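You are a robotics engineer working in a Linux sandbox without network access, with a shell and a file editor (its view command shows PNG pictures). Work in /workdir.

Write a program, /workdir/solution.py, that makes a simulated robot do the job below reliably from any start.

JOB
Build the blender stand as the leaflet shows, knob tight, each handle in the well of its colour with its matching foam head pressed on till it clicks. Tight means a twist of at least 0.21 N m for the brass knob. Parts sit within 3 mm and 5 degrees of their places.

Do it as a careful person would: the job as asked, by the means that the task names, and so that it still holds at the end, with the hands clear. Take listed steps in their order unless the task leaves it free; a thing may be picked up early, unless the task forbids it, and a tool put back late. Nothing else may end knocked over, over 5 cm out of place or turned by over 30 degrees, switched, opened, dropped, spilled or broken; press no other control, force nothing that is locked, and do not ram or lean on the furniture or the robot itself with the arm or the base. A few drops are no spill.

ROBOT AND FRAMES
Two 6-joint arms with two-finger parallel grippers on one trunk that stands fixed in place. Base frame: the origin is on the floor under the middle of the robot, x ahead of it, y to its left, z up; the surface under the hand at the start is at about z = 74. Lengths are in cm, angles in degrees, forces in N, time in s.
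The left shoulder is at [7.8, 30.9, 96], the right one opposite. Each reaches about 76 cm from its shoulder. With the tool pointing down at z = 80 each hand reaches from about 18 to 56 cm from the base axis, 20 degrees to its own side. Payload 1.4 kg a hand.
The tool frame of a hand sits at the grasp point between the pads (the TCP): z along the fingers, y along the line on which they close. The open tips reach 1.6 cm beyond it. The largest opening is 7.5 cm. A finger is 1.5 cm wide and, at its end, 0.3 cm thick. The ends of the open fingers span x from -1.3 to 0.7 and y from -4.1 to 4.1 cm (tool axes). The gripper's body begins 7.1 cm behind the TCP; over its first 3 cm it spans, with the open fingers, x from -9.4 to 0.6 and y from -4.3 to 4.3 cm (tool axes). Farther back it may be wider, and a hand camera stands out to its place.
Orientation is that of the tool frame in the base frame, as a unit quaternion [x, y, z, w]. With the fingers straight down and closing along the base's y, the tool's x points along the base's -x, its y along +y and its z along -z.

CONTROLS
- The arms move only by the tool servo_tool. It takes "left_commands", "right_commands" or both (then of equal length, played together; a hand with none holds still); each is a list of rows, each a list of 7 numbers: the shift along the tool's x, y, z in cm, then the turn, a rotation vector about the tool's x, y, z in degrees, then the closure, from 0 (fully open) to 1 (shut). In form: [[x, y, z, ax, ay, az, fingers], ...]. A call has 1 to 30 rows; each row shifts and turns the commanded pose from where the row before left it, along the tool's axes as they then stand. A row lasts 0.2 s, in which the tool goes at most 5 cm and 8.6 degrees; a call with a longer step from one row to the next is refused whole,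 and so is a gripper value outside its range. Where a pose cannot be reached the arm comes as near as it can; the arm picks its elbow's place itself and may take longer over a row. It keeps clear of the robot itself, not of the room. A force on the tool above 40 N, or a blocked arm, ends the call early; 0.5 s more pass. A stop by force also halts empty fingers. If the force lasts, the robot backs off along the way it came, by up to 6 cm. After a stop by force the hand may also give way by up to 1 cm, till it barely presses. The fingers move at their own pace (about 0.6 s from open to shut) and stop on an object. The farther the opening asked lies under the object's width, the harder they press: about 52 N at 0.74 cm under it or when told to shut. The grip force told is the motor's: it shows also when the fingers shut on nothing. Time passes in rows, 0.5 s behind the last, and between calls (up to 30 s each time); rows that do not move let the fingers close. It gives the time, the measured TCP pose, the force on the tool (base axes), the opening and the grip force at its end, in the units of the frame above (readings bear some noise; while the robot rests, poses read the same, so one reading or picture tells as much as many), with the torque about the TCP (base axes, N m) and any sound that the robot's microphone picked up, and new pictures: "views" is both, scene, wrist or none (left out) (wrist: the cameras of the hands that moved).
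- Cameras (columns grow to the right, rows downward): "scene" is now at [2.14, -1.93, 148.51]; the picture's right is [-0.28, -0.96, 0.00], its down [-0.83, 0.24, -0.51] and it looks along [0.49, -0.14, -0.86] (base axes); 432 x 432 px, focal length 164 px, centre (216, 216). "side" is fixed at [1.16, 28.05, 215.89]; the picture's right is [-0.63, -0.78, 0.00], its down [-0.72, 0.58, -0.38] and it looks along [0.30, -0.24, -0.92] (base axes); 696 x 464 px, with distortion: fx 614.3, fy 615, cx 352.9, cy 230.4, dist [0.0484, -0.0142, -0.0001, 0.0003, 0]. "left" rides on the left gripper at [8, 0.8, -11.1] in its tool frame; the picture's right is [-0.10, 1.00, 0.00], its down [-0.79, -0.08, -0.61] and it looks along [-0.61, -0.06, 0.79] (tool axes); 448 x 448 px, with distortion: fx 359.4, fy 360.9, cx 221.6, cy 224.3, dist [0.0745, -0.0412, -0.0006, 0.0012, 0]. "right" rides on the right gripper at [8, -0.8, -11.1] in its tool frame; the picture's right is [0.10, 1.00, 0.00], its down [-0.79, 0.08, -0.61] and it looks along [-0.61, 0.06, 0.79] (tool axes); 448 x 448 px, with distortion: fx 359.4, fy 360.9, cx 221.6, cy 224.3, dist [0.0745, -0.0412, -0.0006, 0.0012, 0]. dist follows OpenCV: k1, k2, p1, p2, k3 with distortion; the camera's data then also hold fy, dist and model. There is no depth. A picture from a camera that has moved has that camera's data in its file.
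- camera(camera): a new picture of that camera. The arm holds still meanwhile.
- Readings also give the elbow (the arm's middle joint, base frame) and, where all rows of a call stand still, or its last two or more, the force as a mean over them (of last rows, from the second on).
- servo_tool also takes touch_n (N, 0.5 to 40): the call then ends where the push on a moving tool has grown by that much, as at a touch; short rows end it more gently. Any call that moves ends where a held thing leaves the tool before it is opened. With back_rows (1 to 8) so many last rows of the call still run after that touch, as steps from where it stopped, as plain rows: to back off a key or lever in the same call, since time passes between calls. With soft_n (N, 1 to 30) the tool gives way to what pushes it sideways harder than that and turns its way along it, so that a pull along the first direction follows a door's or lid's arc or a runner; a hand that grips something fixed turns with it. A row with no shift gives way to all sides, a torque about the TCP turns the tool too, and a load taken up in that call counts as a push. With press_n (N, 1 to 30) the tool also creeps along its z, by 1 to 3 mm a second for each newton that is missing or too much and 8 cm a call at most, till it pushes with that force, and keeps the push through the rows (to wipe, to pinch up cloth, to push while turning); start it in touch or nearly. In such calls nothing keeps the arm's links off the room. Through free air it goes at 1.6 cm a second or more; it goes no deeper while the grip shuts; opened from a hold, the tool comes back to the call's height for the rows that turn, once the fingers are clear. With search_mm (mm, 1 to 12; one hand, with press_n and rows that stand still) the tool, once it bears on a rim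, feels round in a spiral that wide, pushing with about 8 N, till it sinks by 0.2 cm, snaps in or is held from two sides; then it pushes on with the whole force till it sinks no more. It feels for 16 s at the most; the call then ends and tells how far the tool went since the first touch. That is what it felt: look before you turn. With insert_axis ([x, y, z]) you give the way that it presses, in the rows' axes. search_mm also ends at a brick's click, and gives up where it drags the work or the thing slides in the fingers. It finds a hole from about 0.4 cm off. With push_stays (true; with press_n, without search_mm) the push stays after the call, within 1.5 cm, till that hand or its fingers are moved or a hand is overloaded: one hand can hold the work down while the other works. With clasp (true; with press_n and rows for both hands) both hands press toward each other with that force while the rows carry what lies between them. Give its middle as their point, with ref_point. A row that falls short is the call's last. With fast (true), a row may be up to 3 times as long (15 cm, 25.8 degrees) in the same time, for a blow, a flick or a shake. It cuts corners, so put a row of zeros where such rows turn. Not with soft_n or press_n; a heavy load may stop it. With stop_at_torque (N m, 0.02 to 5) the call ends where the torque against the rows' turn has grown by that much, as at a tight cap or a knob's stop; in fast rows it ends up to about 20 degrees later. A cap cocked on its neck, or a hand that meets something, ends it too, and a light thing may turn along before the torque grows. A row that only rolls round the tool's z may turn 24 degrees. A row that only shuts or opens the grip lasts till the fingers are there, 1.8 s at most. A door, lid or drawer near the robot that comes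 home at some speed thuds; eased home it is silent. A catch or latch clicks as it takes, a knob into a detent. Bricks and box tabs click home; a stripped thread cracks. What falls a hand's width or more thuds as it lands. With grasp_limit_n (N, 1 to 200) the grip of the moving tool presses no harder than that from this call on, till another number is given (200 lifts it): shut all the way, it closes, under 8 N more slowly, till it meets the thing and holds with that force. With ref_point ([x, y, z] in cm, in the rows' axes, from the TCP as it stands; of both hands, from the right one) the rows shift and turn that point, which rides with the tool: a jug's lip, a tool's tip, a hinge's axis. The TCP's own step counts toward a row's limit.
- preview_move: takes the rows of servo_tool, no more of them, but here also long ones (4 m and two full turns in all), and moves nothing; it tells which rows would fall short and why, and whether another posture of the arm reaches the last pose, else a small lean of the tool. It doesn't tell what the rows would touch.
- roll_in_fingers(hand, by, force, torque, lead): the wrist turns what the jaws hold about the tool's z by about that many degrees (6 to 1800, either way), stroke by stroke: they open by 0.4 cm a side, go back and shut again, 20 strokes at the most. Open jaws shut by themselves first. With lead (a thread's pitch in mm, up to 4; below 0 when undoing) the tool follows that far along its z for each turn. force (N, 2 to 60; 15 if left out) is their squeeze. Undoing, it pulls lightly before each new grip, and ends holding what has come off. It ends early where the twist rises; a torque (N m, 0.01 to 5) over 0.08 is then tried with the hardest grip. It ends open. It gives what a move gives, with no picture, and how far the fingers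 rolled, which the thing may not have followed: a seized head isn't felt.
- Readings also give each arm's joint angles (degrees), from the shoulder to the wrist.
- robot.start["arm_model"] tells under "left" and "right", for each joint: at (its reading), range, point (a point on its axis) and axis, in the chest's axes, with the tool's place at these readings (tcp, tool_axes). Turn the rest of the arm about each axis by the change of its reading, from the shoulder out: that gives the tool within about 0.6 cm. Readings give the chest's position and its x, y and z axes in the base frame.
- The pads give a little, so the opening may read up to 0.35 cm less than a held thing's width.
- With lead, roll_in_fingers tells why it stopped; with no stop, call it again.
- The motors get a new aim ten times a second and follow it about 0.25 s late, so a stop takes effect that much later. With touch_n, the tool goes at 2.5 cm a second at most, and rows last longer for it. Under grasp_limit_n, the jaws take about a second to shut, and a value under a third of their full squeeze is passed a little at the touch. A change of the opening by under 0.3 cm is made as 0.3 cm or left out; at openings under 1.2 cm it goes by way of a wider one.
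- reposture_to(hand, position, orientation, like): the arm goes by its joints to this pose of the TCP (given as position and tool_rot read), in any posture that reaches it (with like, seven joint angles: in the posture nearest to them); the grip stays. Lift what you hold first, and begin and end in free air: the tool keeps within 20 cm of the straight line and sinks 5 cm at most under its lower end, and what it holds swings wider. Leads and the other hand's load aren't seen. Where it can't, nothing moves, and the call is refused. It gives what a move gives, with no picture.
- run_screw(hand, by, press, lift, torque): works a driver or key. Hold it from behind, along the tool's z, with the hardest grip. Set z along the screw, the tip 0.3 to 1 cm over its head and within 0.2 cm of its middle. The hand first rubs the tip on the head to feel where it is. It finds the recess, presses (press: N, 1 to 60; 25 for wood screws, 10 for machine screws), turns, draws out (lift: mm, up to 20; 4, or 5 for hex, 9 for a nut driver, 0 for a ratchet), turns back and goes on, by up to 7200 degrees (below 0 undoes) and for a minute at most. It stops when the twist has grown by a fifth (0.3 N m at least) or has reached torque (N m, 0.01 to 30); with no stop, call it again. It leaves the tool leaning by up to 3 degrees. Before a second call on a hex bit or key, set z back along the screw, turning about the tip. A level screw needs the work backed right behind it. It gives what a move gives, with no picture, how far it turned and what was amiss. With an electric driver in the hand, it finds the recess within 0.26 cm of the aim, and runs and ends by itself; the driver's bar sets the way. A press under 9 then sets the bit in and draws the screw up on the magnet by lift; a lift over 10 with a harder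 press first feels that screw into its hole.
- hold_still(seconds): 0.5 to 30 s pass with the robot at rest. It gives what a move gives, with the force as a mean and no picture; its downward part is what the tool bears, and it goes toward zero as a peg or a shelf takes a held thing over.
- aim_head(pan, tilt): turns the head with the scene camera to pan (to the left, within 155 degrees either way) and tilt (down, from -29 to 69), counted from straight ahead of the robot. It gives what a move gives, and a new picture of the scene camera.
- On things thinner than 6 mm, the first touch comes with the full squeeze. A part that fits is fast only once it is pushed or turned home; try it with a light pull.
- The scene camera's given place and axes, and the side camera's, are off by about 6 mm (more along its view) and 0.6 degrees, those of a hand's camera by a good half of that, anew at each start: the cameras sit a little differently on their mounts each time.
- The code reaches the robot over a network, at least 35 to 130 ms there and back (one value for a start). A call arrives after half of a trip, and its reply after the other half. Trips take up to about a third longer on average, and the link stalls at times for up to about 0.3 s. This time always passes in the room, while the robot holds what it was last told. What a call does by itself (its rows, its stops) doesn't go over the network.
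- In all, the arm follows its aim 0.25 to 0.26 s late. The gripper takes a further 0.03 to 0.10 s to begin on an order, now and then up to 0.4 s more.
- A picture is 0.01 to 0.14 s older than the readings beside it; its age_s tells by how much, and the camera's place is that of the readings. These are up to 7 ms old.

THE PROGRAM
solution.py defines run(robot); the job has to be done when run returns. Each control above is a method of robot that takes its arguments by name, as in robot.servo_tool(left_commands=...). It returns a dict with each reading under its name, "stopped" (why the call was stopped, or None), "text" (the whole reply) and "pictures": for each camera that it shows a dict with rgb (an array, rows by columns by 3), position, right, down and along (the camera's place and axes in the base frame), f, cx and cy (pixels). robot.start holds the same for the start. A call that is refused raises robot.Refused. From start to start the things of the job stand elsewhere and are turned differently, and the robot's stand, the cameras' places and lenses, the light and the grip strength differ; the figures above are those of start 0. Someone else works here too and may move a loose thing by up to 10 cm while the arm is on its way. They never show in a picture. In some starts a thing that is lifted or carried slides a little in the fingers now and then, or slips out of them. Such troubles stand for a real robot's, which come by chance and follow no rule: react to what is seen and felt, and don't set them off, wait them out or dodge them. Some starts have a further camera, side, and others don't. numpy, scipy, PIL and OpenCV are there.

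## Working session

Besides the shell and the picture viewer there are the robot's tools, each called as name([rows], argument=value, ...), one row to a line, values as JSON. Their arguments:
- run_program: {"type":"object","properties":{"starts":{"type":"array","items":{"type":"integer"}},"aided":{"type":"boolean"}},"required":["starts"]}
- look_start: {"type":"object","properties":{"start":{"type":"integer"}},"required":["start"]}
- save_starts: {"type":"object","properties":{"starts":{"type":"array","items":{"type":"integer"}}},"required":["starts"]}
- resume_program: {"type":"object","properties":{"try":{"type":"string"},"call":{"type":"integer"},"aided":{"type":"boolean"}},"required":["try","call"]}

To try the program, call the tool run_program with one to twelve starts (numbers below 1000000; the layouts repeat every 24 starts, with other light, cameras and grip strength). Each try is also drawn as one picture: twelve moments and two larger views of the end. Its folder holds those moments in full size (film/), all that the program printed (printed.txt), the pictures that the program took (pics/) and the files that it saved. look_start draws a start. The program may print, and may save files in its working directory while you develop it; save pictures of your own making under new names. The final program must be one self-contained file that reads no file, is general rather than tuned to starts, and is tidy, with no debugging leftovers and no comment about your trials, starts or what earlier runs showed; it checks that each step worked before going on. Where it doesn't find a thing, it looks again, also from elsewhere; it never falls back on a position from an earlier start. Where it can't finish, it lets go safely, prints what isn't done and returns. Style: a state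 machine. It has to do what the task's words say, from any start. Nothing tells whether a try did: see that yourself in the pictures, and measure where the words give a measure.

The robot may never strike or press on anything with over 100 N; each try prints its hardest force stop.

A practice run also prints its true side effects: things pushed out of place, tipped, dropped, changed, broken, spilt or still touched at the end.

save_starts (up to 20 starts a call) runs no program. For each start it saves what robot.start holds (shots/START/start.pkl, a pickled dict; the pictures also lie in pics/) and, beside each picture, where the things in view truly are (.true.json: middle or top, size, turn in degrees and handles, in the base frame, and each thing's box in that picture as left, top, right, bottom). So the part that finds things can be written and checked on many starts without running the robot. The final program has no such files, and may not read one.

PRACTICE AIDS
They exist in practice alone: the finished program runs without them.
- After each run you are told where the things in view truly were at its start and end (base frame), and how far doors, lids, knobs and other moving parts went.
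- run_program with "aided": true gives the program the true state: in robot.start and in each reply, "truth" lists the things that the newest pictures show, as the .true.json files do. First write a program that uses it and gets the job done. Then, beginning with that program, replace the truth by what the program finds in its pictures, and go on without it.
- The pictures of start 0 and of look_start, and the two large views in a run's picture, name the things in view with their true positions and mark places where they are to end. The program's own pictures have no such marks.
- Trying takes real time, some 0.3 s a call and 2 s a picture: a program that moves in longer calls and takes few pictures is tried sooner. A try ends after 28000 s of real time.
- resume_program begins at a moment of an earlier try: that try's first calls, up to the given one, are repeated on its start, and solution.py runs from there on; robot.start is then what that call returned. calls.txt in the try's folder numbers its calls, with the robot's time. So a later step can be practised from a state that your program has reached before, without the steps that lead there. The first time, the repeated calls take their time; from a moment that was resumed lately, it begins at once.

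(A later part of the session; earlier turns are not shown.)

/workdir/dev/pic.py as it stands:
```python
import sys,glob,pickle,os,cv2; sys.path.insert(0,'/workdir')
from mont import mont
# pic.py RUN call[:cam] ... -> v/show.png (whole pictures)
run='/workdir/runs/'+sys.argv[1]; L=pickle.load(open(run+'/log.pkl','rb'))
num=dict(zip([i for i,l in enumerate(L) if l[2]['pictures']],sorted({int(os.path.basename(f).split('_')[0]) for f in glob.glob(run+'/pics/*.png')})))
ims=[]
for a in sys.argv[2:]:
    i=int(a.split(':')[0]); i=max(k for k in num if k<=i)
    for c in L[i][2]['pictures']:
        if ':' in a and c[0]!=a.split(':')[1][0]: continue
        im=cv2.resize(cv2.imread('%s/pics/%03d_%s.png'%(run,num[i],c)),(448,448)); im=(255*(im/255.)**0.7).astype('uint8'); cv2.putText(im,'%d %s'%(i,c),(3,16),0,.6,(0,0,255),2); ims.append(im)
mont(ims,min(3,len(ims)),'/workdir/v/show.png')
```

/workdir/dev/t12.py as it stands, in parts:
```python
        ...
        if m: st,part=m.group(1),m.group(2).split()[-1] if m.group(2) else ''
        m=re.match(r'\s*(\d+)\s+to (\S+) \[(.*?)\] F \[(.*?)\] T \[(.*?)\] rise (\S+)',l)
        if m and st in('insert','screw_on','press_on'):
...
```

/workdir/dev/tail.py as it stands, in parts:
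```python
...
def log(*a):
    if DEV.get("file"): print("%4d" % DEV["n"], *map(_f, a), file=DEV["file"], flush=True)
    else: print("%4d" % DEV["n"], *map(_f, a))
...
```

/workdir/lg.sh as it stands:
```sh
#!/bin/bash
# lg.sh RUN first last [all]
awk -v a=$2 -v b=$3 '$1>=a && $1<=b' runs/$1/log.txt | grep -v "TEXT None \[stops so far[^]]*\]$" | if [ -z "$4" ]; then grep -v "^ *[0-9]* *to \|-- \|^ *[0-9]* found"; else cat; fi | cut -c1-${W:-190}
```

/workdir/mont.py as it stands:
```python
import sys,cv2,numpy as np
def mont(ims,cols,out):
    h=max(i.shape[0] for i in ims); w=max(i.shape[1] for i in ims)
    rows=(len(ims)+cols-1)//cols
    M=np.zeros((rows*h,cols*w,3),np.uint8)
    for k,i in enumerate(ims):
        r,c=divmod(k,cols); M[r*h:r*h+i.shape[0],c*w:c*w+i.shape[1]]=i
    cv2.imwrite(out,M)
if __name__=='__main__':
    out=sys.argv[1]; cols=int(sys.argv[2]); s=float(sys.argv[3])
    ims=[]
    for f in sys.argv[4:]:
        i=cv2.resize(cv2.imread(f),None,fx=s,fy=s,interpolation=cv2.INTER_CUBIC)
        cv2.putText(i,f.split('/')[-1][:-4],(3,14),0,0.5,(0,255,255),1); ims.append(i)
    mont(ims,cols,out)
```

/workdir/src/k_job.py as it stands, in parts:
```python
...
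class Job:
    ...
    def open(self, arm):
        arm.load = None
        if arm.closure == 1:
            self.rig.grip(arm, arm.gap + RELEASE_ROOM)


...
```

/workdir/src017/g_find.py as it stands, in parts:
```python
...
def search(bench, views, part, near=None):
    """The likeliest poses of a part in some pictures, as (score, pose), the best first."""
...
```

run_program(starts=[3])

```text
start 3: the program ran to its end; ended at 101 s after 34 calls; force stops 0; side effects: none; picture: runs/018_start3/film.png
truly, at the start (base frame, cm): thick spacer middle [53.4, 20.2, 76.5], turned 153.0 degrees; holed disc middle [54.8, -41.1, 76.0], turned -176.0 degrees; slim sleeve middle [31.8, 0.0, 76.8], turned -103.0 degrees; red blender handle middle [36.3, 26.7, 79.0], turned 131.0 degrees; orange blender handle middle [31.4, -5.7, 79.0], turned 161.0 degrees; yellow blender handle middle [40.8, 8.7, 79.0], turned 110.0 degrees; green blender handle middle [63.3, 10.3, 79.0], turned -4.0 degrees; teal blender handle middle [31.9, 8.7, 79.0], turned -177.0 degrees; blue blender handle middle [49.3, 8.9, 79.0], turned 39.0 degrees; purple blender handle middle [42.8, 18.9, 79.0], turned 87.0 degrees; pink blender handle middle [48.1, 13.8, 79.0], turned 16.0 degrees; brass knob middle [36.6, 2.1, 75.8], turned 75.0 degrees; red foam head middle [57.7, -22.6, 75.9], turned 8.0 degrees; orange foam head middle [40.5, -37.5, 75.9], turned -90.0 degrees; yellow foam head middle [38.5, -26.4, 75.9], turned 173.0 degrees; green foam head middle [42.0, -22.2, 75.9], turned 1.0 degrees
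truly, at the end (base frame, cm): thick spacer middle [53.4, 20.2, 76.5], turned 153.0 degrees; holed disc middle [54.8, -41.1, 76.0], turned -176.0 degrees; slim sleeve middle [31.8, 0.0, 76.8], turned -103.0 degrees; red blender handle middle [36.3, 26.7, 79.0], turned 131.0 degrees; orange blender handle middle [31.4, -5.7, 79.0], turned 161.0 degrees; yellow blender handle middle [40.8, 8.7, 79.0], turned 110.0 degrees; green blender handle middle [63.3, 10.3, 79.0], turned -4.0 degrees; teal blender handle middle [31.9, 8.7, 79.0], turned -177.0 degrees; blue blender handle middle [49.3, 8.9, 79.0], turned 39.0 degrees; purple blender handle middle [42.8, 18.9, 79.0], turned 87.0 degrees; pink blender handle middle [48.1, 13.8, 79.0], turned 16.0 degrees; brass knob middle [36.6, 2.1, 75.8], turned 75.0 degrees; red foam head middle [57.7, -22.6, 75.9], turned 8.0 degrees; orange foam head middle [40.5, -37.5, 75.9], turned -90.0 degrees; yellow foam head middle [38.5, -26.4, 75.9], turned 173.0 degrees; green foam head middle [42.0, -22.2, 75.9], turned 1.0 degrees
start 0.0
  tour dq [ 0.14  0.36  0.07 -0.66 -0.2   0.72] dp [ 0.32  0.03 -0.3 ]
  tour dq [ 0.1  -0.27 -0.06 -0.4   0.18  0.44] dp [0.18 0.13 0.27]
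  tour dq [ 0.23 -0.13  0.28  0.3   0.27  0.91] dp [-0.24 -0.03 -0.04]
sync t 11.1 None [] dq [ 0.02 -0.25  0.09 -1.07  0.46 -2.16]
  after rest dq [ 0.   -0.31  0.13 -0.52  0.37 -0.61]
  tour dq [-0.05  0.28 -0.36 -0.18 -0.3  -0.45] dp [ 0.14 -0.12 -0.05]
  tour dq [ 0.02 -0.59  0.64 -0.82  0.2   0.77] dp [0.09 0.05 0.19]
  tour dq [ 0.44 -0.75  0.83 -0.01  0.28  1.02] dp [-0.4  -0.   -0.02]
desync 25.9
  tour dq [  3.24  11.44 -15.42   6.28  -0.16  -0.13] dp [ 3.58  0.63 -2.45]
  tour dq [ 0.2   3.69 -4.61  1.35 -2.68 -1.17] dp [ 0.93  1.21 -0.58]
  tour dq [-2.65  2.24 -2.04  0.59 -2.7  -4.85] dp [ 0.84 -0.3   0.02]
sync t 39.6 None [] dq [-0.14 -0.31 -0.   -0.82 -0.48 -2.58]
  after rest dq [-0.02 -0.17 -0.07 -0.36 -0.45 -0.59]
  tour dq [ 0.3   1.   -1.84  0.6  -0.18 -0.36] dp [0.42 0.02 0.  ]
  tour dq [ 0.11 -0.6   0.71 -1.03  0.21  0.76] dp [0.12 0.13 0.17]
  tour dq [ 0.12 -0.16 -0.02  0.57  0.26  0.49] dp [-0.2  -0.09  0.1 ]
desync 54.3
sync t 55.1 None [] dq [ 0.07 -0.02 -0.01 -0.04  0.03 -0.23]
  after rest dq [ 0.07 -0.03 -0.02 -0.03  0.02 -0.23]
  tour dq [ 0.1  -0.55  1.39 -0.91 -0.42 -0.44] dp [ 0.1   0.16 -0.15]
  tour dq [ 0.32 -0.37  0.25 -0.59  0.27  0.64] dp [0.08 0.27 0.2 ]
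  tour dq [-0.04  0.09 -0.24  0.41  0.3   0.41] dp [-0.01 -0.09  0.07]
sync t 70.0 None [] dq [ 0.02  0.04 -0.21  0.41  0.28  0.39]
  after rest dq [ 0.01  0.03 -0.2   0.42  0.29  0.38]
  tour dq [-0.18 -0.11  0.63 -0.71 -0.55 -0.73] dp [ 0.04 -0.12 -0.17]
  tour dq [-0.11 -0.41  0.39 -0.76  0.16  0.29] dp [ 0.2  -0.05  0.17]
  tour dq [-0.23 -0.4   0.17  0.32  0.18  0.39] dp [-0.12 -0.2   0.11]
sync t 86.9 None [] dq [ 0.16 -0.07 -0.19  0.33  0.29  0.95]
  after rest dq [ 0.15 -0.11 -0.19  0.37  0.3   0.63]
3.03
  tour dq [ 0.02  0.13 -0.43 -0.12 -0.45 -0.35] dp [ 0.22 -0.04  0.11]
  tour dq [ 0.07 -1.07  0.72 -0.64  0.38  0.57] dp [0.03 0.   0.51]
  tour dq [-0.08 -0.26  0.1   0.26  0.09  0.71] dp [-0.11 -0.07  0.08]
```

```bash
cd /workdir; ./lg.sh 017_start6 50 80 | head -30; echo; ./lg.sh 017_start36 108 135 | head -20; echo; ./lg.sh 017_start41 50 70 | head; cd dev; python pic.py 017_start41 56 58 60 62 65 67
```

```text
  52 plate [56.02 -0.96 76.59] 1.17 17 [[1.48 0.37 0.45 1.14 0.35 -0.80] [0.84 0.20 0.04 -1.25 -0.28 0.43]]
  52 shut in []
  57 inspect spacer [57.38 18.56 74.75] slope 0.02 yaw 38.19 share 0.97 88 like 0.90 [0.02 0.02 0.01] [1.87 1.87 1.87]
  57   bore [0.89 0.76]
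  57 pick left cost 0.89 angles [-11.78 43.88 98.91 -2.68 3.23 3.84] tilt 39.99
  60 hover [-0.02 0.06 -0.19] share 0.99 100
  64 grasp: miss [3.53 -0.14 -0.33 0.52 6.94 -0.51] gap 0.00 of 2.80 force [6.12 -5.09 17.55] moved [-0.80 -0.05 0.30 0.24 -2.21 0.33] sag [0.13 0.57 0.43 -0.38 0.01 0.00]
  64 PRINT Trouble: the fingers missed the spacer.
  69 inspect spacer [57.36 18.52 74.76] slope 0.04 yaw 37.81 share 0.96 92 like 0.89 [0.04 0.04 0.04] [1.85 1.85 1.85]
  69   bore [0.83 0.74]
  69 pick left cost 0.96 angles [-11.79 43.87 98.91 -2.65 3.44 4.17] tilt 39.99
  72 hover [-0.01 0.10 -0.20] share 0.99 98
  76 grasp: miss [0.03 -0.07 -0.01 -0.09 0.05 -0.07] gap 2.66 of 2.80 force [0.18 -0.50 4.92] moved [0.02 0.01 0.03 0.08 -0.19 -0.03] sag [0.06 -0.19 0.28 -0.28 -0.03 0.00]
  78 held [0.02 0.08 -0.03 0.39 -0.10 -0.15] share 0.96 71 gap 2.66
  78 put True [56.02 -0.96 76.59] slope 0.00 angles [-28.24 55.47 71.27 15.76 16.56 19.77] tilt 40.50
  79 observer 100.99 [-17.94 -17.94 9.23]

 110 check spacer [0.00 -0.00 0.02] slope 0.02 yaw -0.10 share 1.00 27 sz 0.04 [0.10]
 115 inspect disc [51.94 -17.40 74.74] slope 2.48 yaw -41.42 share 0.98 198 like 0.88 [2.48 2.49 2.48] [1.86 1.85 1.85]
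 115 pick right cost 0.06 angles [16.17 41.84 97.71 13.14 3.86 6.52] tilt 27.56
 118 hover [0.84 -0.31 -0.04] share 0.05 9
 118 PRINT Trouble: the disc isn't where it was.
 122 inspect disc [51.41 -16.51 73.09] slope 18.24 yaw -14.02 share 0.15 30 like 0.52 [17.82 13.37 18.24] [0.66 0.61 0.67]
 128 seek 0.93 [48.30 -14.83 74.65] 0.00
 132 inspect disc [48.33 -14.47 74.77] slope 2.07 yaw -42.07 share 0.96 187 like 0.89 [2.01 2.08 2.07] [1.82 1.84 1.84]
 132 pick right cost 0.09 angles [21.68 37.40 105.90 9.49 6.84 11.94] tilt 28.00
 135 hover [-0.06 0.02 -0.14] share 1.00 154

  52 plate [45.62 -11.71 76.58] 0.72 16 [[1.28 0.53 0.30 1.82 1.79 0.52] [0.75 -0.26 0.83 -0.38 0.10 -4.13]]
  52 shut in []
  57 inspect spacer [49.70 13.80 74.77] slope 0.02 yaw 24.83 share 0.95 72 like 0.81 [0.02 0.02 0.02 0.02 67.36] [1.74 1.74 1.74 1.76 1.02]
  57   bore [0.78 0.78]
  57 pick left cost 3.75 angles [-28.36 57.20 67.03 61.49 -34.61 -99.97] tilt 35.02
  60 hover [0.00 0.00 0.00] share 0.00 0
  60 PRINT Trouble: the spacer isn't where it was.
  65 inspect spacer [49.63 13.70 74.80] slope 0.03 yaw 25.12 share 1.00 93 like 0.89 [0.03 0.03 0.03] [1.89 1.89 1.89]
  65   bore [0.79 0.82]
  65 pick left cost 4.20 angles [-28.51 57.34 66.71 61.97 -34.57 -100.50] tilt 35.03
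```

View /workdir/v/show.png

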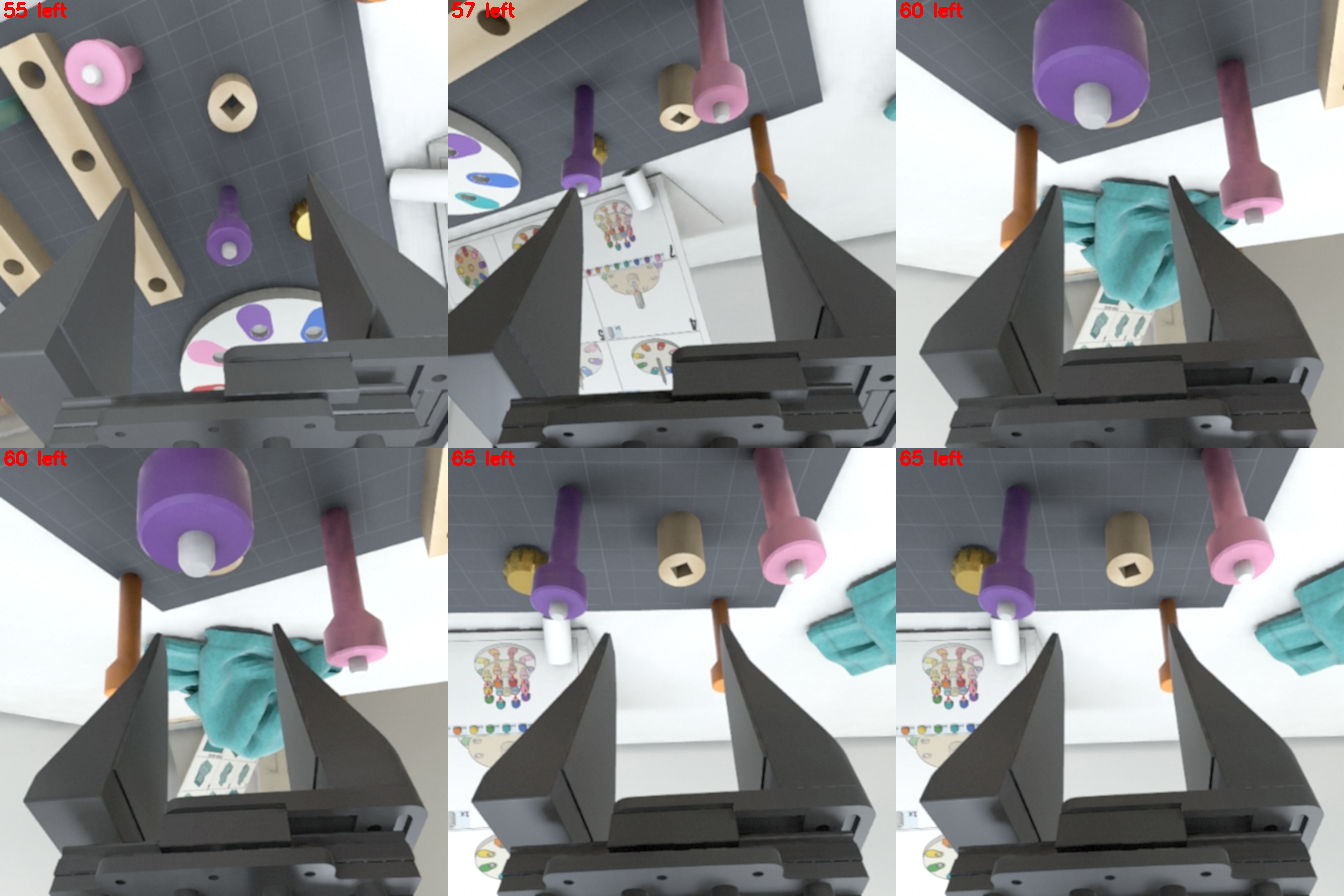

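```bash
cd /workdir; ./lg.sh 017_start15 975 1060 all | cut -c1-150 | head -90
```

```text
 978 inspect green handle [37.39 -19.08 75.86] slope 85.32 yaw 36.46 share 0.86 127 like 0.90 [96.42 85.32 5.91] [1.28 1.77 0.38]
 978 -- plan green handle
 978 -- approach green handle
 978 pick right cost 11.05 angles [-1.12 37.10 106.79 32.36 -10.67 46.83] tilt 11.31
 981 hover [-0.09 0.19 -0.13] share 0.94 89
 981 -- grasp green handle
 985 grasp: miss [0.06 -0.13 0.24 -0.12 0.32 0.26] gap 2.37 of 2.50 force [-2.72 -0.44 3.12] moved [-0.05 0.02 -0.02 -0.04 -0.02 0.27] sag [0.36 -1.99
 986 -- heft green handle
 987 held [0.19 0.14 -0.21 0.64 0.20 0.25] share 0.86 94 gap 2.37
 987 -- carry green handle
 987 put True [58.46 -9.14 76.15] slope 0.00 angles [24.16 45.84 121.70 -68.31 8.05 0.90] tilt 80.87
 989 -- align green handle
 989 observer -83.83 [-9.71 23.44 9.23]
 991    to 6.41 [-0.19 0.78 0.02 1.40 -1.06 1.26] F [-4.37 -2.56 1.96] T [0.06 -0.04 0.07] rise 6.43
 992    to 6.13 [-0.18 0.55 -0.13 1.06 -0.53 0.79] F [-5.29 -2.89 3.17] T [0.03 0.09 0.05] rise 6.02
 993    to 5.85 [-0.16 0.40 -0.13 0.90 -0.52 0.69] F [-3.95 -2.38 3.62] T [-0.02 0.11 0.05] rise 5.75
 994   sight: change [0.03 -0.38 0.07 -0.07 0.96 -0.46] share 0.84 87 at [-0.10 0.02 5.79 0.82 0.43 0.24] [0.10 0.10]
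 995    to 5.53 [-0.20 0.21 -0.06 0.59 -0.16 0.39] F [0.24 -0.40 3.94] T [-0.10 0.11 -0.01] rise 5.51
 996    to 5.24 [-0.12 0.21 0.13 0.40 -0.32 0.23] F [-1.44 -1.39 3.83] T [0.03 0.09 0.10] rise 5.41
 997    to 4.95 [-0.12 0.22 -0.05 0.46 -0.25 0.24] F [-4.90 -2.41 3.51] T [0.00 0.16 0.04] rise 4.94
 998   sight: change [-0.02 0.06 0.09 0.84 1.70 -0.21] share 0.81 70 at [-0.19 0.21 4.99 1.31 1.47 0.02] [0.10 0.10]
 998 -- insert green handle
 999    to 4.75 [-0.24 -0.05 -0.01 0.29 -0.11 -0.05] F [0.54 0.73 3.16] T [0.01 0.13 -0.06] rise 4.76
1000    to 4.53 [-0.10 0.07 -0.04 0.33 -0.04 0.08] F [-4.55 -2.01 3.96] T [0.00 0.10 -0.02] rise 4.54
1001    to 4.30 [-0.14 0.06 0.07 0.34 0.05 0.05] F [-3.99 -1.51 3.83] T [-0.04 0.13 -0.11] rise 4.42
1002    to 4.07 [0.11 0.01 -0.02 -0.05 -0.32 0.13] F [-3.32 -1.77 4.29] T [-0.01 0.14 0.04] rise 4.10
1003    to 3.84 [0.11 0.10 -0.00 -0.04 -0.24 0.18] F [-4.24 -2.03 4.02] T [-0.04 0.16 0.01] rise 3.88
1004    to 3.61 [0.15 0.03 0.02 -0.06 -0.22 0.14] F [-4.29 -2.44 4.44] T [-0.01 0.13 0.04] rise 3.68
1005    to 3.38 [0.17 0.07 0.11 -0.15 -0.31 0.20] F [-0.18 -0.27 3.58] T [-0.03 0.15 0.01] rise 3.53
1006    to 3.15 [0.07 -0.09 0.14 -0.14 -0.28 0.02] F [-2.47 -0.88 3.12] T [-0.01 0.09 0.02] rise 3.31
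1007    to 2.84 [-0.03 -0.06 -0.02 -0.03 -0.06 0.02] F [-2.96 -0.91 4.12] T [-0.03 0.09 -0.02] rise 2.86
1008    to 2.36 [-0.06 -0.05 0.04 -0.06 -0.10 0.03] F [-1.20 -0.38 3.61] T [-0.01 0.12 -0.03] rise 2.43
1009    to 1.88 [-0.07 0.05 0.06 -0.02 -0.04 0.08] F [-3.52 -1.54 4.09] T [-0.04 0.10 0.01] rise 1.98
1010    to 1.40 [-0.09 -0.09 0.04 -0.02 -0.05 -0.02] F [-3.31 -1.08 4.09] T [0.00 0.17 -0.02] rise 1.48
1011    to 1.24 [-0.08 -0.07 -0.02 -0.01 0.02 -0.01] F [-4.11 -1.10 4.53] T [-0.03 0.09 -0.04] rise 1.28
1012    to 1.00 [-0.03 -0.04 0.05 -0.03 0.00 0.02] F [-4.42 -1.46 4.35] T [-0.06 0.14 0.05] rise 1.10
1013    to 0.89 [-0.00 -0.08 0.05 -0.10 -0.10 0.00] F [-4.55 -1.75 4.84] T [-0.08 0.22 -0.07] rise 1.00
1014    to 0.68 [0.08 -0.10 0.26 -0.23 -0.49 0.02] F [-6.77 -2.40 6.53] T [-0.08 0.28 -0.02] rise 1.04
1015    to 0.46 [0.17 -0.10 0.47 -0.49 -0.88 0.08] F [-5.25 -2.61 6.53] T [-0.07 0.35 0.03] rise 1.03
1016    to 0.25 [0.24 -0.15 0.69 -0.65 -1.25 0.05] F [-6.10 -2.97 7.06] T [-0.11 0.36 0.01] rise 1.06
1016   PECK 1
1017    to 1.50 [0.17 0.04 0.24 -0.36 -0.83 0.11] F [3.61 1.06 -5.63] T [0.08 -0.09 0.05] rise 1.74
1018   sight: change [-0.33 0.05 -0.07 2.06 2.72 -0.06] share 0.96 45 at [-0.20 0.09 1.66 1.72 2.14 0.15] [0.10 0.10]
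1019    to 1.44 [-0.16 0.20 -0.12 0.73 0.32 -0.10] F [1.39 -0.44 3.51] T [-0.05 0.17 0.08] rise 1.35
1020    to 1.22 [-0.15 -0.00 -0.12 0.32 -0.11 -0.14] F [-5.19 -2.44 5.59] T [-0.12 0.40 -0.02] rise 1.18
1021    to 1.00 [-0.18 -0.03 0.02 0.24 -0.02 -0.14] F [-9.43 -4.10 13.36] T [-0.74 2.11 -0.05] rise 1.27
1021   PECK 2
1022    to 1.50 [0.04 -0.10 -0.04 0.10 -0.36 -0.15] F [-1.50 -0.43 -5.09] T [0.09 -0.08 0.04] rise 1.46
1023   sight: change [-0.01 0.13 -0.05 0.53 1.03 0.04] share 0.95 41 at [0.05 0.02 1.42 0.63 0.67 -0.10] [0.10 0.10]
1024    to 1.21 [-0.13 -0.13 -0.09 0.39 0.31 -0.27] F [-9.70 -3.25 17.24] T [-1.29 3.68 -0.02] rise 1.46
1024   PECK 3
1025    to 1.50 [-0.26 -0.09 0.12 0.20 -0.12 -0.28] F [3.28 2.34 -6.21] T [0.05 0.04 -0.04] rise 1.62
1026   sight: change [0.16 0.05 0.01 -0.43 -0.53 0.38] share 0.97 39 at [-0.11 -0.04 1.63 -0.22 -0.63 0.10] [0.10 0.10]
1027    to 1.42 [-0.12 -0.06 0.21 -0.15 -0.52 0.07] F [-1.04 0.30 -4.56] T [0.01 -0.08 -0.02] rise 1.63
1028    to 1.21 [-0.15 0.01 -0.01 0.01 -0.21 0.08] F [-4.52 -1.88 6.91] T [-0.35 0.79 0.05] rise 1.31
1029    to 1.00 [-0.14 0.00 0.22 0.02 -0.21 0.10] F [-3.34 -1.35 6.21] T [-0.39 1.04 0.03] rise 1.32
1030    to 1.07 [-0.10 0.09 0.22 -0.01 -0.24 0.19] F [-3.18 -1.52 3.23] T [-0.31 0.79 0.08] rise 1.31
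1031    to 0.82 [-0.09 0.05 0.34 0.00 -0.23 0.18] F [-12.64 -5.35 15.63] T [-1.00 2.71 0.07] rise 1.46
1031   PECK 4
1032    to 1.50 [0.04 0.19 -0.11 -0.22 -0.18 0.07] F [-1.76 -1.60 -1.82] T [0.02 -0.10 0.09] rise 1.39
1033   stand moved [-0.24 0.25 0.00 0.00 0.00 -0.49] 0.72 112
1033   sight: change [-0.04 0.11 0.03 -0.06 -0.14 -0.16] share 0.98 42 at [-0.04 -0.04 1.42 -0.29 -0.33 0.40] [0.10 0.10]
1034    to 1.21 [0.08 0.06 0.00 -0.15 -0.05 0.12] F [-3.15 -2.20 3.28] T [-0.12 0.22 0.14] rise 1.24
1035    to 1.00 [0.02 0.00 0.16 -0.45 0.10 -0.12] F [-7.47 -4.92 12.92] T [-0.89 2.17 0.24] rise 1.40
1035   PECK 5
1036    to 1.50 [-0.09 -0.08 -0.01 -0.21 -0.15 -0.07] F [2.91 2.03 -5.88] T [0.00 -0.13 -0.03] rise 1.49
1037   sight: change [0.07 0.19 0.02 0.19 0.13 0.09] share 0.90 37 at [-0.01 0.09 1.51 0.01 -0.04 -0.01] [0.10 0.10]
1038    to 1.25 [-0.05 0.02 -0.02 0.05 0.13 0.06] F [-4.41 -1.06 5.61] T [-0.23 0.68 -0.09] rise 1.31
1039    to 1.00 [-0.06 0.02 0.18 0.05 0.13 0.07] F [-7.03 -1.97 11.69] T [-0.69 1.88 -0.07] rise 1.39
1039   PECK 6
1040    to 1.50 [0.02 -0.05 0.04 -0.05 -0.11 0.16] F [2.51 2.00 -5.34] T [0.05 -0.06 -0.08] rise 1.54
1041   sight: change [0.03 0.02 -0.07 -0.58 0.30 0.37] share 0.87 39 at [0.05 -0.03 1.47 -0.64 0.18 0.53] [0.10 0.10]
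1042    to 1.24 [0.07 -0.01 0.14 0.31 -0.32 0.08] F [-3.33 -0.93 1.46] T [-0.03 -0.12 0.03] rise 1.37
1043    to 1.00 [0.06 0.03 0.12 0.45 -0.21 0.05] F [-7.25 -3.33 9.89] T [-0.59 1.57 0.15] rise 1.29
1043   PECK 7
1044    to 1.50 [0.20 0.14 -0.15 0.35 -0.22 0.03] F [-1.33 -0.98 -3.98] T [0.00 -0.06 0.07] rise 1.35
1045   sight: change [-0.16 -0.12 -0.02 1.05 -0.14 -0.32] share 0.93 42 at [0.05 0.01 1.33 1.40 -0.36 -0.29] [0.10 0.10]
1046    to 1.16 [0.06 0.07 -0.07 0.68 0.20 -0.10] F [-6.51 -2.88 9.40] T [-0.47 1.44 0.02] rise 1.26
1046   PECK 8
1047    to 1.50 [-0.14 0.15 -0.12 0.54 0.08 -0.09] F [3.60 1.28 -5.54] T [0.01 0.06 0.01] rise 1.38
1048   sight: change [0.11 -0.06 0.04 -0.74 -0.59 -0.28] share 1.00 41 at [-0.03 0.08 1.43 -0.24 -0.51 -0.39] [0.10 0.10]
1049    to 1.22 [0.03 0.20 0.20 -0.14 -0.46 -0.26] F [-0.75 -1.09 -4.99] T [0.07 -0.12 -0.01] rise 1.42
1050    to 1.00 [-0.03 0.12 0.16 -0.03 -0.26 -0.07] F [-3.59 -1.29 3.77] T [0.03 -0.05 -0.06] rise 1.20
1051    to 0.97 [-0.02 0.17 0.14 0.01 -0.25 -0.02] F [-4.37 -1.72 5.71] T [-0.25 0.53 -0.08] rise 1.19
1052    to 0.74 [-0.01 0.22 0.32 -0.04 -0.21 -0.02] F [-5.73 -2.70 11.16] T [-0.60 1.71 -0.02] rise 1.26
1052   PECK 9
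1053    to 1.50 [0.12 -0.14 0.05 0.07 -0.05 -0.18] F [-1.45 0.16 -5.22] T [0.02 -0.11 -0.09] rise 1.55
1054   sight: change [-0.11 0.24 -0.07 1.19 1.63 0.13] share 0.95 41 at [0.00 0.10 1.47 1.29 1.56 -0.08] [0.10 0.10]
1055    to 1.24 [-0.13 0.00 -0.34 0.84 1.31 -0.08] F [-17.47 -5.15 27.47] T [-2.20 6.29 -0.20] rise 1.46
1055   PECK 10
```

```bash
cd /workdir; for r in 6 36 15; do echo == $r; grep -h " pick \| put \|PECK\| check " runs/017_start$r/log.txt | awk '{ if ($2=="pick") printf "\n%s pick %s c%s t%s |", $1,$3,$5,$NF; else if ($2=="put") printf " put %s t%s |",$3,$NF; else if ($2=="PECK") printf " P%s",$3; else printf " chk %s %s sh%s;", $3,$4,$(NF-5)}' | cut -c1-170; echo; done
```

```text
== 6

57 pick left c0.89 t39.99 |
69 pick left c0.96 t39.99 | put True t40.50 |

== 36

57 pick left c0.54 t39.99 | put True t42.78 |

== 15

57 pick left c0.65 t39.99 | put True t40.99 |
awk: cmd. line:1: (FILENAME=- FNR=4) fatal: attempt to access field -1
awk: cmd. line:1: (FILENAME=- FNR=3) fatal: attempt to access field -1
awk: cmd. line:1: (FILENAME=- FNR=3) fatal: attempt to access field -1
```

```bash
cd /workdir; cat > dev/sum.py <<'EOF'
import sys,re
# sum.py RUN... : one line for each pick
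for run in sys.argv[1:]:
    print('==',run); line=''; name=''
    for l in open('/workdir/runs/%s/log.txt'%run):
        w=l.split()
        if len(w)<2: continue
        if w[1]=='--': name=' '.join(w[3:])
        if w[1]=='pick': print(line); line='%4s %-13s %s c%.1f t%.0f'%(w[0],name,w[2][0],float(w[4]),float(w[-1]))
        elif w[1]=='hover': line+=' hv%.1f'%max(abs(float(x)) for x in re.search(r'\[(.*?)\]',l).group(1).split())
        elif w[1]=='grasp:': line+=' ms%.1f'%max(abs(float(x)) for x in re.search(r'\[(.*?)\]',l).group(1).split()[:3])
        elif w[1]=='held': line+=' hd%.1f/%s'%(max(abs(float(x)) for x in re.search(r'\[(.*?)\]',l).group(1).split()[:3]),w[w.index('share')+1][1:])
        elif w[1]=='put': line+=' %s t%.0f'%('put' if w[2]=='True' else 'ASIDE',float(w[-1]))
        elif w[1]=='sight:': line+=' s%s'%w[w.index('share')+1][1:4]
        elif w[1]=='PECK': line+=' P'+w[2]
        elif w[1]=='stand': line+=' MV(%s)'%','.join('%.1f'%float(x) for i,x in enumerate(re.search(r'\[(.*?)\]',l).group(1).split()) if i in (0,1,5))
        elif 'heard' in l: line+=' '+re.search(r'heard: ([^\]]*)',l).group(1).split()[0].upper()
        elif w[1]=='check': line+=' ck%s/%s'%(re.search(r'\[(.*?)\]',l).group(1).split()[2],w[w.index('share')+1][1:])
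        elif w[1]=='PRINT': line+=' !!'+' '.join(w[2:]).replace('Trouble: ','')[:45]
        elif w[1]=='CRASH': line+=' CRASH'
        elif w[1]=='cpu': line+='\n'+l
    print(line)
EOF
python dev/sum.py 017_start6 017_start36 017_start15 | cut -c1-200
```

```text
== 017_start6

  57 spacer        l c0.9 t40 hv0.2 ms3.5 !!the fingers missed the spacer.
  69 spacer        l c1.0 t40 hv0.2 ms0.1 hd0.1/.96 put t40 s.97 s.93 ck0.02/.00
 122 disc          r c0.2 t35 hv0.2 ms0.1 hd0.1/.94 put t35 s.90 s.71 ck0.07/.95
 169 sleeve        l c0.8 t40 hv0.2 ms0.0 hd0.1/.94 put t40 s.93 s.89 ck0.07/.97
 213 knob          r c1.4 t35 hv0.1 ms0.0 hd0.1/.89 put t35 s.74 s.72 P1 s.69 MV(-0.1,-0.1,-1.9) ck0.05/.81
 418 teal handle   l c6.8 t17 hv0.1 ms0.0 hd0.2/.91 put t83 s.97 s.95 ck-0.04/.88
 467 blue handle   l c0.9 t45 hv0.1 ms0.1 hd0.1/.90 put t45 s.90 s.93 ck-0.06/.92
 516 green handle  r c0.5 t40 hv0.6 ms0.6 hd0.1/.82 put t41 s.91 s.92 ck-0.08/.89
 562 purple handle l c0.1 t30 hv0.2 ms0.1 hd0.2/.84 put t32 s.86 s.89 ck-0.06/.82
 612 yellow handle r c1.6 t50 hv0.2 ms0.7 hd0.1/.87 put t51 s.91 s.96 ck-0.06/.92
 661 pink handle   l c0.0 t24 hv0.1 ms0.0 hd0.1/.83 put t25 s.90 s.86 ck-0.07/.84
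 708 orange handle l c0.3 t40 hv0.1 ms0.1 hd0.3/.96 put t39 s.92 s.91 ck-0.09/.80
 755 red handle    l c0.0 t30 hv0.4 ms0.1 hd0.5/.85 put t27 s.91 s.91 ck-0.11/.80
 803 teal head     r c3.5 t45 hv0.1 ms0.1 hd0.1/.80 put t44 s.80 s.78 SNAP ck-0.13/.81
 838 blue head     l c0.9 t40 hv0.5 ms0.0 hd0.1/.79 put t39 s.86 s.88 P1 s.91 P2 s.87 SNAP ck-0.06/.87
 902 green head    r c5.0 t59 hv0.2 ms0.2 hd0.3/.70 put t38 s.74 s.78 SNAP ck-0.10/.77
 939 purple head   l c0.5 t35 hv0.6 ms0.1 hd0.1/.97 put t34 s.88 s.84 P1 s.87 SNAP ck0.02/.86
 988 yellow head   r c0.3 t30 hv0.2 ms0.2 hd0.2/.87 put t28 s.76 s.76 P1 s.80 SNAP ck0.08/.81
1036 pink head     r c0.4 t30 hv0.1 ms0.1 hd0.2/.68 put t28 s.78 s.84 SNAP ck-0.01/.76 !!the right arm fell short. ck-0.07/.92
1078 orange head   r c0.8 t12 hv0.1 ms0.1 hd0.2/.92 put t18 s.79 s.81 SNAP ck0.03/.80
1110 red head      l c6.7 t39 hv0.7 ms0.1 hd0.1/.75 put t40 MV(-0.0,-0.1,1.3) s.83 s.73 SNAP ck-0.05/.79 MV(0.2,-0.3,-1.1) ck-0.10/.65 ck0.02/.70 ck-0.04/.80 ck-0.07/.70 ck-0.19/.80 ck-0.17/.94 ck-0.2
1408 cpu 363.61 sim 3053.70

== 017_start36

  57 spacer        l c0.5 t40 hv0.1 ms0.1 hd0.2/.96 put t43 s.96 s.98 ck0.00/.00 ck0.02/.00
 115 disc          r c0.1 t28 hv0.8 !!the disc isn't where it was.
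 132 disc          r c0.1 t28 hv0.1 ms0.1 hd0.0/.94 put t30 s.88 s.90 ck0.08/.95
 182 sleeve        r c0.0 t30 hv0.3 ms0.0 hd0.0/.00 put t30 s.91 s.95 ck0.08/.97
 229 knob          l c0.9 t40 hv0.1 ms0.1 hd1.0/.52 put t45 s.47 s.54 P1 s.45 !!the fingers missed the knob.
 367 knob          l c0.0 t19 hv0.1 ms0.1 hd0.1/.93 put t25 s.86 s.78 MV(0.4,-0.2,-4.5) ck0.07/.79
 463 teal handle   l c0.1 t25 hv0.1 ms0.3 hd0.1/.83 put t25 MV(0.0,-0.2,-10.5) s.92 s.89 ck-0.04/.87
 508 blue handle   l c0.3 t25 hv0.1 ms0.2 hd0.3/.84 put t23 s.87 s.87 ck-0.06/.83
 557 green handle  l c6.2 t35 hv0.4 ms0.1 hd0.7/.93 put t85 s.92 s.88 P1 MV(-0.1,0.1,1.3) s.93 P1 MV(-0.3,-0.1,0.2) s.91 ck-0.10/.77
 622 purple handle l c0.4 t25 hv0.3 ms0.8 !!the fingers missed the purple handle.
 634 purple handle l c0.1 t28 hv0.1 ms0.2 hd0.2/.88 put t34 MV(0.4,0.3,-0.3) s.92 s.89 ck-0.09/.89
 680 yellow handle l c0.2 t20 hv0.1 ms0.1 hd0.1/.90 put t20 s.90 s.86 ck-0.08/.87
 728 pink handle   l c0.3 t20 hv0.3 ms0.3 hd0.1/.76 put t21 s.86 s.89 P1 s.91 P2 s.94 P3 s.93 P1 s.83 P2 s.94 !!the left arm was stopped (stopped in row 5 (l !!the left arm can't follow a straight lin
 792 orange handle l c0.0 t30 hv0.3 ms0.1 hd0.3/.92 put t28 s.88 s.85 ck-0.13/.88
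 840 red handle    l c0.0 t20 hv0.2 ms0.1 hd0.4/.87 put t21 s.85 s.84 ck-0.11/.85
 887 pink handle   r c4.2 t30 hv0.1 ms0.1 hd0.3/.89 put t58 s.91 s.93 ck-0.15/.93
 934 teal head     r c7.7 t6 hv0.1 ms0.1 hd0.1/.90 ASIDE t28 ck-0.14/.96 ck-0.17/.88
 966 teal head     r c0.5 t37 hv0.1 ms0.0 hd0.1/.82 put t31 s.71 s.79 P1 s.76 SNAP ck-0.09/.77
1014 blue head     l c0.1 t13 hv0.3 ms0.0 hd0.0/.93 put t13 s.79 s.85 SNAP ck-0.06/.81
1051 green head    r c0.3 t25 hv0.2 ms0.1 hd0.1/.93 put t23 s.75 s.75 P1 s.81 SNAP ck-0.03/.73
1095 purple head   l c0.4 t20 hv0.3 ms0.1 hd0.1/.93 put t17 s.81 s.78 SNAP ck0.05/.81
1131 yellow head   r c0.7 t29 hv0.1 ms0.0 hd0.1/.94 put t19 s.80 s.68 SNAP ck0.02/.70
1166 pink head     l c0.2 t39 hv0.4 ms0.1 hd0.1/.84 put t35 s.69 s.69 SNAP ck-0.08/.77
1205 orange head   r c0.5 t18 hv0.1 ms0.1 hd0.2/.91 put t24 s.82 s.77 SNAP ck0.02/.71
1240 red head      r c0.2 t26 hv0.1 ms0.2 hd0.2/.93 put t21 s.83 s.92 SNAP ck-0.06/.80 ck-0.02/.98 ck-0.12/.64 ck-0.06/.50 ck0.15/.56 ck-0.04/.82 ck-0.12/.00 ck-0.06/.97 ck-0.08/.00 ck-0.09/.93 ck-0.0
1287 cpu 368.70 sim 2836.20

== 017_start15

  57 spacer        l c0.7 t40 hv0.1 ms0.1 hd0.1/.91 put t41 s.85 s.80 ck0.00/.00 ck0.02/.96
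 112 disc          r c0.2 t35 hv0.2 ms0.1 hd0.1/.97 put t35 s.84 s.87 ck0.15/.95
 161 sleeve        l c1.0 t45 hv0.2 ms0.1 hd0.1/.89 put t50 s.79 s.83 ck0.11/.86
 209 blue handle   l c6.5 t30 hv0.4 ms0.1 hd0.3/.68 ASIDE t29
 236 knob          l c8.3 t30 hv0.0 !!the knob isn't where it was.
 243 knob          l c7.5 t35 hv0.0 !!the knob isn't where it was.
 250 knob          l c8.1 t30 hv0.1 ms0.1 hd0.1/.94 ASIDE t31
 278 knob          r c0.1 t35 hv0.3 ms0.1 hd0.1/.77 put t35 s.52 s.49 MV(0.1,-0.7,-6.6) ck0.14/.80
 456 teal handle   l c7.1 t70 hv0.2 ms0.1 hd0.4/.86 put t74 MV(-0.2,-0.3,-0.7) s.83 s.83 ck0.05/.89
 505 blue handle   l c1.1 t45 hv0.1 ms0.1 hd0.2/.77 put t47 s.89 s.80 ck0.04/.88
 554 green handle  r c0.6 t40 hv0.5 THUD ms2.2 !!the fingers missed the green handle.
 570 green handle  l c12.0 t36 hv0.6 ms0.1 !!the fingers missed the green handle.
 582 green handle  l c12.8 t42 hv0.4 ms0.1 hd0.4/.93 ASIDE t57
 612 purple handle l c0.1 t35 hv0.2 ms0.1 hd0.3/.81 put t34 s.89 s.89 ck-0.02/.85
 662 yellow handle r c0.1 t35 hv0.3 ms0.3 hd0.1/.86 put t35 s.87 s.92 ck0.03/.87
 713 pink handle   l c0.0 t30 hv0.4 ms0.1 hd0.4/.80 put t27 s.81 s.84 ck-0.02/.78 !!no way to take the orange handle. !!no way to take the orange handle. !!the orange handle is nowhere to be seen.
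 924 red handle    l c0.7 t45 hv0.1 ms0.2 hd0.1/.96 put t47 s.79 s.92 ck-0.04/.82
 971 green handle  r c10.2 t23 hv0.2 !!the green handle isn't where it was.
 978 green handle  r c11.1 t11 hv0.2 ms0.2 hd0.2/.86 put t81 s.84 s.81 P1 s.96 P2 s.95 P3 s.97 P4 MV(-0.2,0.2,-0.5) s.98 P5 s.90 P6 s.87 P7 s.93 P8 s.00 P9 s.95 P10 !!the right arm was stopped (stoppe
1062 green handle  r c3.2 t34 hv0.3 ms0.1 hd0.0/.85 put t50 MV(0.3,0.1,0.5) s.92 s.93 ck-0.12/.87 !!the orange handle is nowhere to be seen. !!the orange handle is nowhere to be seen. !!Not done: oran
1219 cpu 281.98 sim 2540.40
```

```bash
cd /workdir; ./lg.sh 017_start6 1140 1230 | cut -c1-150; echo; ./lg.sh 017_start36 1270 1290 | cut -c1-150
```

```text
1140    TEXT None [heard: snap]
1140    press 12 [-0.08 -0.07 -0.26 -0.13 -0.25 -0.43] F [-4.49 3.97 10.12] gap 2.55 rise -0.08
1144 check red head [-0.05 0.08 -0.05] slope 1.93 yaw -4.65 share 0.79 102 sz 0.01 [0.10 0.10]
1152   stand moved [0.21 -0.31 0.00 0.00 0.00 -1.12] 0.91 121
1154 check disc [0.01 0.09 -0.10] slope 0.06 yaw -0.73 share 0.65 175 sz 0.01 [0.10 0.10 0.10 0.10]
1154 check sleeve [-0.01 -0.02 0.02] slope 0.06 yaw 0.03 share 0.70 52 sz 0.26 [0.10 0.10 0.10 0.10]
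1156 check sleeve [-0.00 0.01 -0.04] slope 0.01 yaw 0.16 share 0.80 24 sz 0.06 [0.10]
1156 check knob [-0.01 0.06 -0.07] slope 0.03 yaw 14.90 share 0.70 208 sz 0.01 [0.10 0.10 0.10 0.10]
1156 check teal handle [-0.00 0.05 -0.19] slope 0.80 yaw 19.84 share 0.80 8 sz 0.10 [0.10 0.10 0.10 0.10]
1158 check teal handle [-0.03 0.03 -0.17] slope 0.90 yaw 19.90 share 0.94 16 sz 0.10 [0.10]
1161 check teal handle [-0.05 -0.00 -0.20] slope 0.52 yaw 20.10 share 1.00 19 sz 0.10 [0.10]
1161 check blue handle [-0.02 0.04 -0.31] slope 0.56 yaw -15.73 share 0.79 27 sz 0.05 [0.10 0.10 0.10 0.10]
1163   stand moved [-0.30 0.24 -0.00 0.00 -0.00 0.39] 0.90 139
1163 check blue handle [0.04 -0.04 -0.18] slope 0.21 yaw -15.59 share 1.00 28 sz 0.06 [0.10]
1163 check purple handle [0.25 -0.25 -0.44] slope 0.48 yaw 14.49 share 0.71 27 sz 0.04 [0.10 0.10 0.10 0.10]
1165 check purple handle [0.06 0.08 -0.18] slope 0.15 yaw 14.56 share 1.00 39 sz 0.06 [0.10]
1165 check pink handle [0.03 -0.10 -0.09] slope 3.50 yaw -19.72 share 0.75 43 sz 0.03 [0.10 0.10 0.10 0.10]
1165 check red handle [0.26 -0.03 -0.26] slope 1.59 yaw -25.65 share 0.66 41 sz 0.04 [0.10 0.10 0.10 0.10]
1165 check orange handle [0.16 -0.08 -0.10] slope 1.57 yaw -39.90 share 0.74 45 sz 0.03 [0.10 0.10 0.10 0.10]
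1165 check yellow handle [0.20 -0.25 -0.07] slope 0.19 yaw -4.95 share 0.67 29 sz 0.06 [0.10 0.10 0.10 0.10]
1165 check green handle [0.19 -0.23 -0.13] slope 0.97 yaw -10.51 share 0.78 28 sz 0.05 [0.10 0.10 0.10 0.10]
1165 check teal head [0.24 -0.21 -0.15] slope 2.21 yaw 4.43 share 0.77 54 sz 0.03 [0.10 0.10 0.10 0.10]
1165 check blue head [0.25 -0.15 -0.21] slope 4.22 yaw 24.53 share 0.61 101 sz 0.02 [0.10 0.10 0.10 0.10]
1165 check purple head [0.05 0.06 -0.04] slope 2.71 yaw 29.55 share 0.61 115 sz 0.02 [0.10 0.10 0.10 0.10]
1165 check pink head [0.06 -0.02 -0.04] slope 1.58 yaw 39.05 share 0.61 130 sz 0.01 [0.10 0.10 0.10 0.10]
1165 check red head [0.21 0.02 -0.12] slope 2.37 yaw -6.21 share 0.56 135 sz 0.01 [0.10 0.10 0.10 0.10]
1165 check orange head [0.24 -0.14 -0.04] slope 1.62 yaw -11.06 share 0.60 134 sz 0.01 [0.10 0.10 0.10 0.10]
1165 check yellow head [0.28 -0.20 -0.03] slope 0.99 yaw 14.71 share 0.75 134 sz 0.02 [0.10 0.10 0.10 0.10]
1165 check green head [0.27 -0.17 -0.16] slope 2.49 yaw -39.81 share 0.65 114 sz 0.02 [0.10 0.10 0.10 0.10]
1170 inspect teal handle [61.86 -1.61 76.00] slope 3.56 yaw -0.07 share 0.95 18 like 0.00 [3.56 23.57 5.40 42.83 74.19] [0.95 0.39 0.49 0.80 0.44]
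1174 inspect teal handle [61.95 -1.71 75.97] slope 5.39 yaw -0.31 share 0.94 16 like 0.00 [4.58 5.39 0.00 48.48 79.45] [0.94 0.94 0.42 0.64 0.40]
1178 inspect teal handle [54.52 -0.96 82.43] slope 99.03 yaw 173.74 share 0.47 15 like 0.00 [3.89 16.11 8.00 78.27 99.03] [0.45 0.37 0.40 0.46 0.47]
1214 seek 0.38 [77.95 51.04 76.37] 98.27
1219 inspect teal handle [79.59 50.41 74.92] slope 51.94 yaw -6.33 share 0.37 43 like 0.32 [95.25 113.48 7.17 51.94 77.96] [0.41 0.46 0.53 0.69 0.62]
1219 seek 0.36 [56.03 51.60 74.15] 0.00
1223 inspect teal handle [55.42 52.03 74.86] slope 84.23 yaw 33.88 share 0.41 57 like 0.41 [3.15 20.90 9.22 45.69 84.23] [0.56 0.66 0.73 0.77 0.82]
1223 PRINT Trouble: the teal handle is nowhere to be seen.
1228 inspect teal handle [61.89 -1.85 75.99] slope 5.77 yaw -0.15 share 0.95 18 like 0.00 [5.77 17.89 0.01 45.30 75.84] [0.95 0.34 0.46 0.82 0.67]

1270 check red head [0.05 0.10 -0.06] slope 2.16 yaw 24.90 share 0.80 116 sz 0.01 [0.10 0.10]
1280 check disc [0.01 0.03 -0.02] slope 0.04 yaw -0.74 share 0.98 243 sz 0.01 [0.10 0.10 0.10 0.10]
1280 check sleeve [0.01 0.00 -0.12] slope 0.01 yaw -0.13 share 0.64 47 sz 0.26 [0.10 0.10 0.10 0.10]
1283 check sleeve [0.01 0.01 -0.06] slope 0.01 yaw 0.02 share 0.50 11 sz 0.28 [0.10]
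1286 check sleeve [0.01 -0.00 0.15] slope 0.05 yaw 0.10 share 0.56 14 sz 0.07 [0.10]
1286 check knob [0.00 -0.01 -0.04] slope 0.20 yaw -4.90 share 0.82 244 sz 0.01 [0.10 0.10 0.10 0.10]
1286 check teal handle [-0.02 -0.02 -0.12] slope 0.21 yaw -15.27 share 1.00 21 sz 0.06 [0.10 0.10 0.10 0.10]
1286 check blue handle [0.04 -0.04 -0.06] slope 0.60 yaw -29.68 share 0.97 36 sz 0.04 [0.10 0.10 0.10 0.10]
1286 check purple handle [0.01 0.01 -0.08] slope 0.55 yaw 15.59 share 1.00 22 sz 0.05 [0.10 0.10 0.10 0.10]
1286 check pink handle [-0.01 0.03 -0.09] slope 1.13 yaw -4.12 share 0.93 56 sz 0.03 [0.10 0.10 0.10 0.10]
1286 check red handle [0.01 0.04 -0.08] slope 0.82 yaw -35.53 share 0.95 61 sz 0.03 [0.10 0.10 0.10 0.10]
1286 check orange handle [-0.08 0.02 -0.08] slope 0.53 yaw -30.45 share 0.97 60 sz 0.03 [0.10 0.10 0.10 0.10]
1286 check yellow handle [-0.02 0.08 -0.10] slope 0.63 yaw 44.56 share 0.94 51 sz 0.03 [0.10 0.10 0.10 0.10]
1286 check green handle [-0.07 -0.01 -0.05] slope 1.42 yaw 24.48 share 1.00 32 sz 0.04 [0.10 0.10 0.10 0.10]
1286 check teal head [-0.04 -0.06 -0.08] slope 2.06 yaw -0.78 share 0.88 119 sz 0.02 [0.10 0.10 0.10 0.10]
1286 check blue head [0.08 -0.05 -0.08] slope 2.15 yaw 29.71 share 0.91 171 sz 0.01 [0.10 0.10 0.10 0.10]
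1286 check purple head [0.03 0.04 0.04] slope 1.14 yaw -40.42 share 0.93 133 sz 0.02 [0.10 0.10 0.10 0.10]
1286 check pink head [0.03 0.07 -0.06] slope 1.87 yaw -40.55 share 0.86 197 sz 0.01 [0.10 0.10 0.10 0.10]
1286 check red head [0.06 0.07 -0.00] slope 3.31 yaw 24.34 share 0.88 203 sz 0.01 [0.10 0.10 0.10 0.10]
1286 check orange head [-0.01 0.05 0.04] slope 0.86 yaw 24.33 share 0.89 198 sz 0.01 [0.10 0.10 0.10 0.10]
1286 check yellow head [0.01 0.04 0.02] slope 1.41 yaw 0.35 share 0.91 205 sz 0.01 [0.10 0.10 0.10 0.10]
1286 check green head [-0.05 -0.02 -0.01] slope 0.59 yaw 15.93 share 0.88 135 sz 0.01 [0.10 0.10 0.10 0.10]
1287 PRINT The stand is built.
1287 cpu 368.70 sim 2836.20
```

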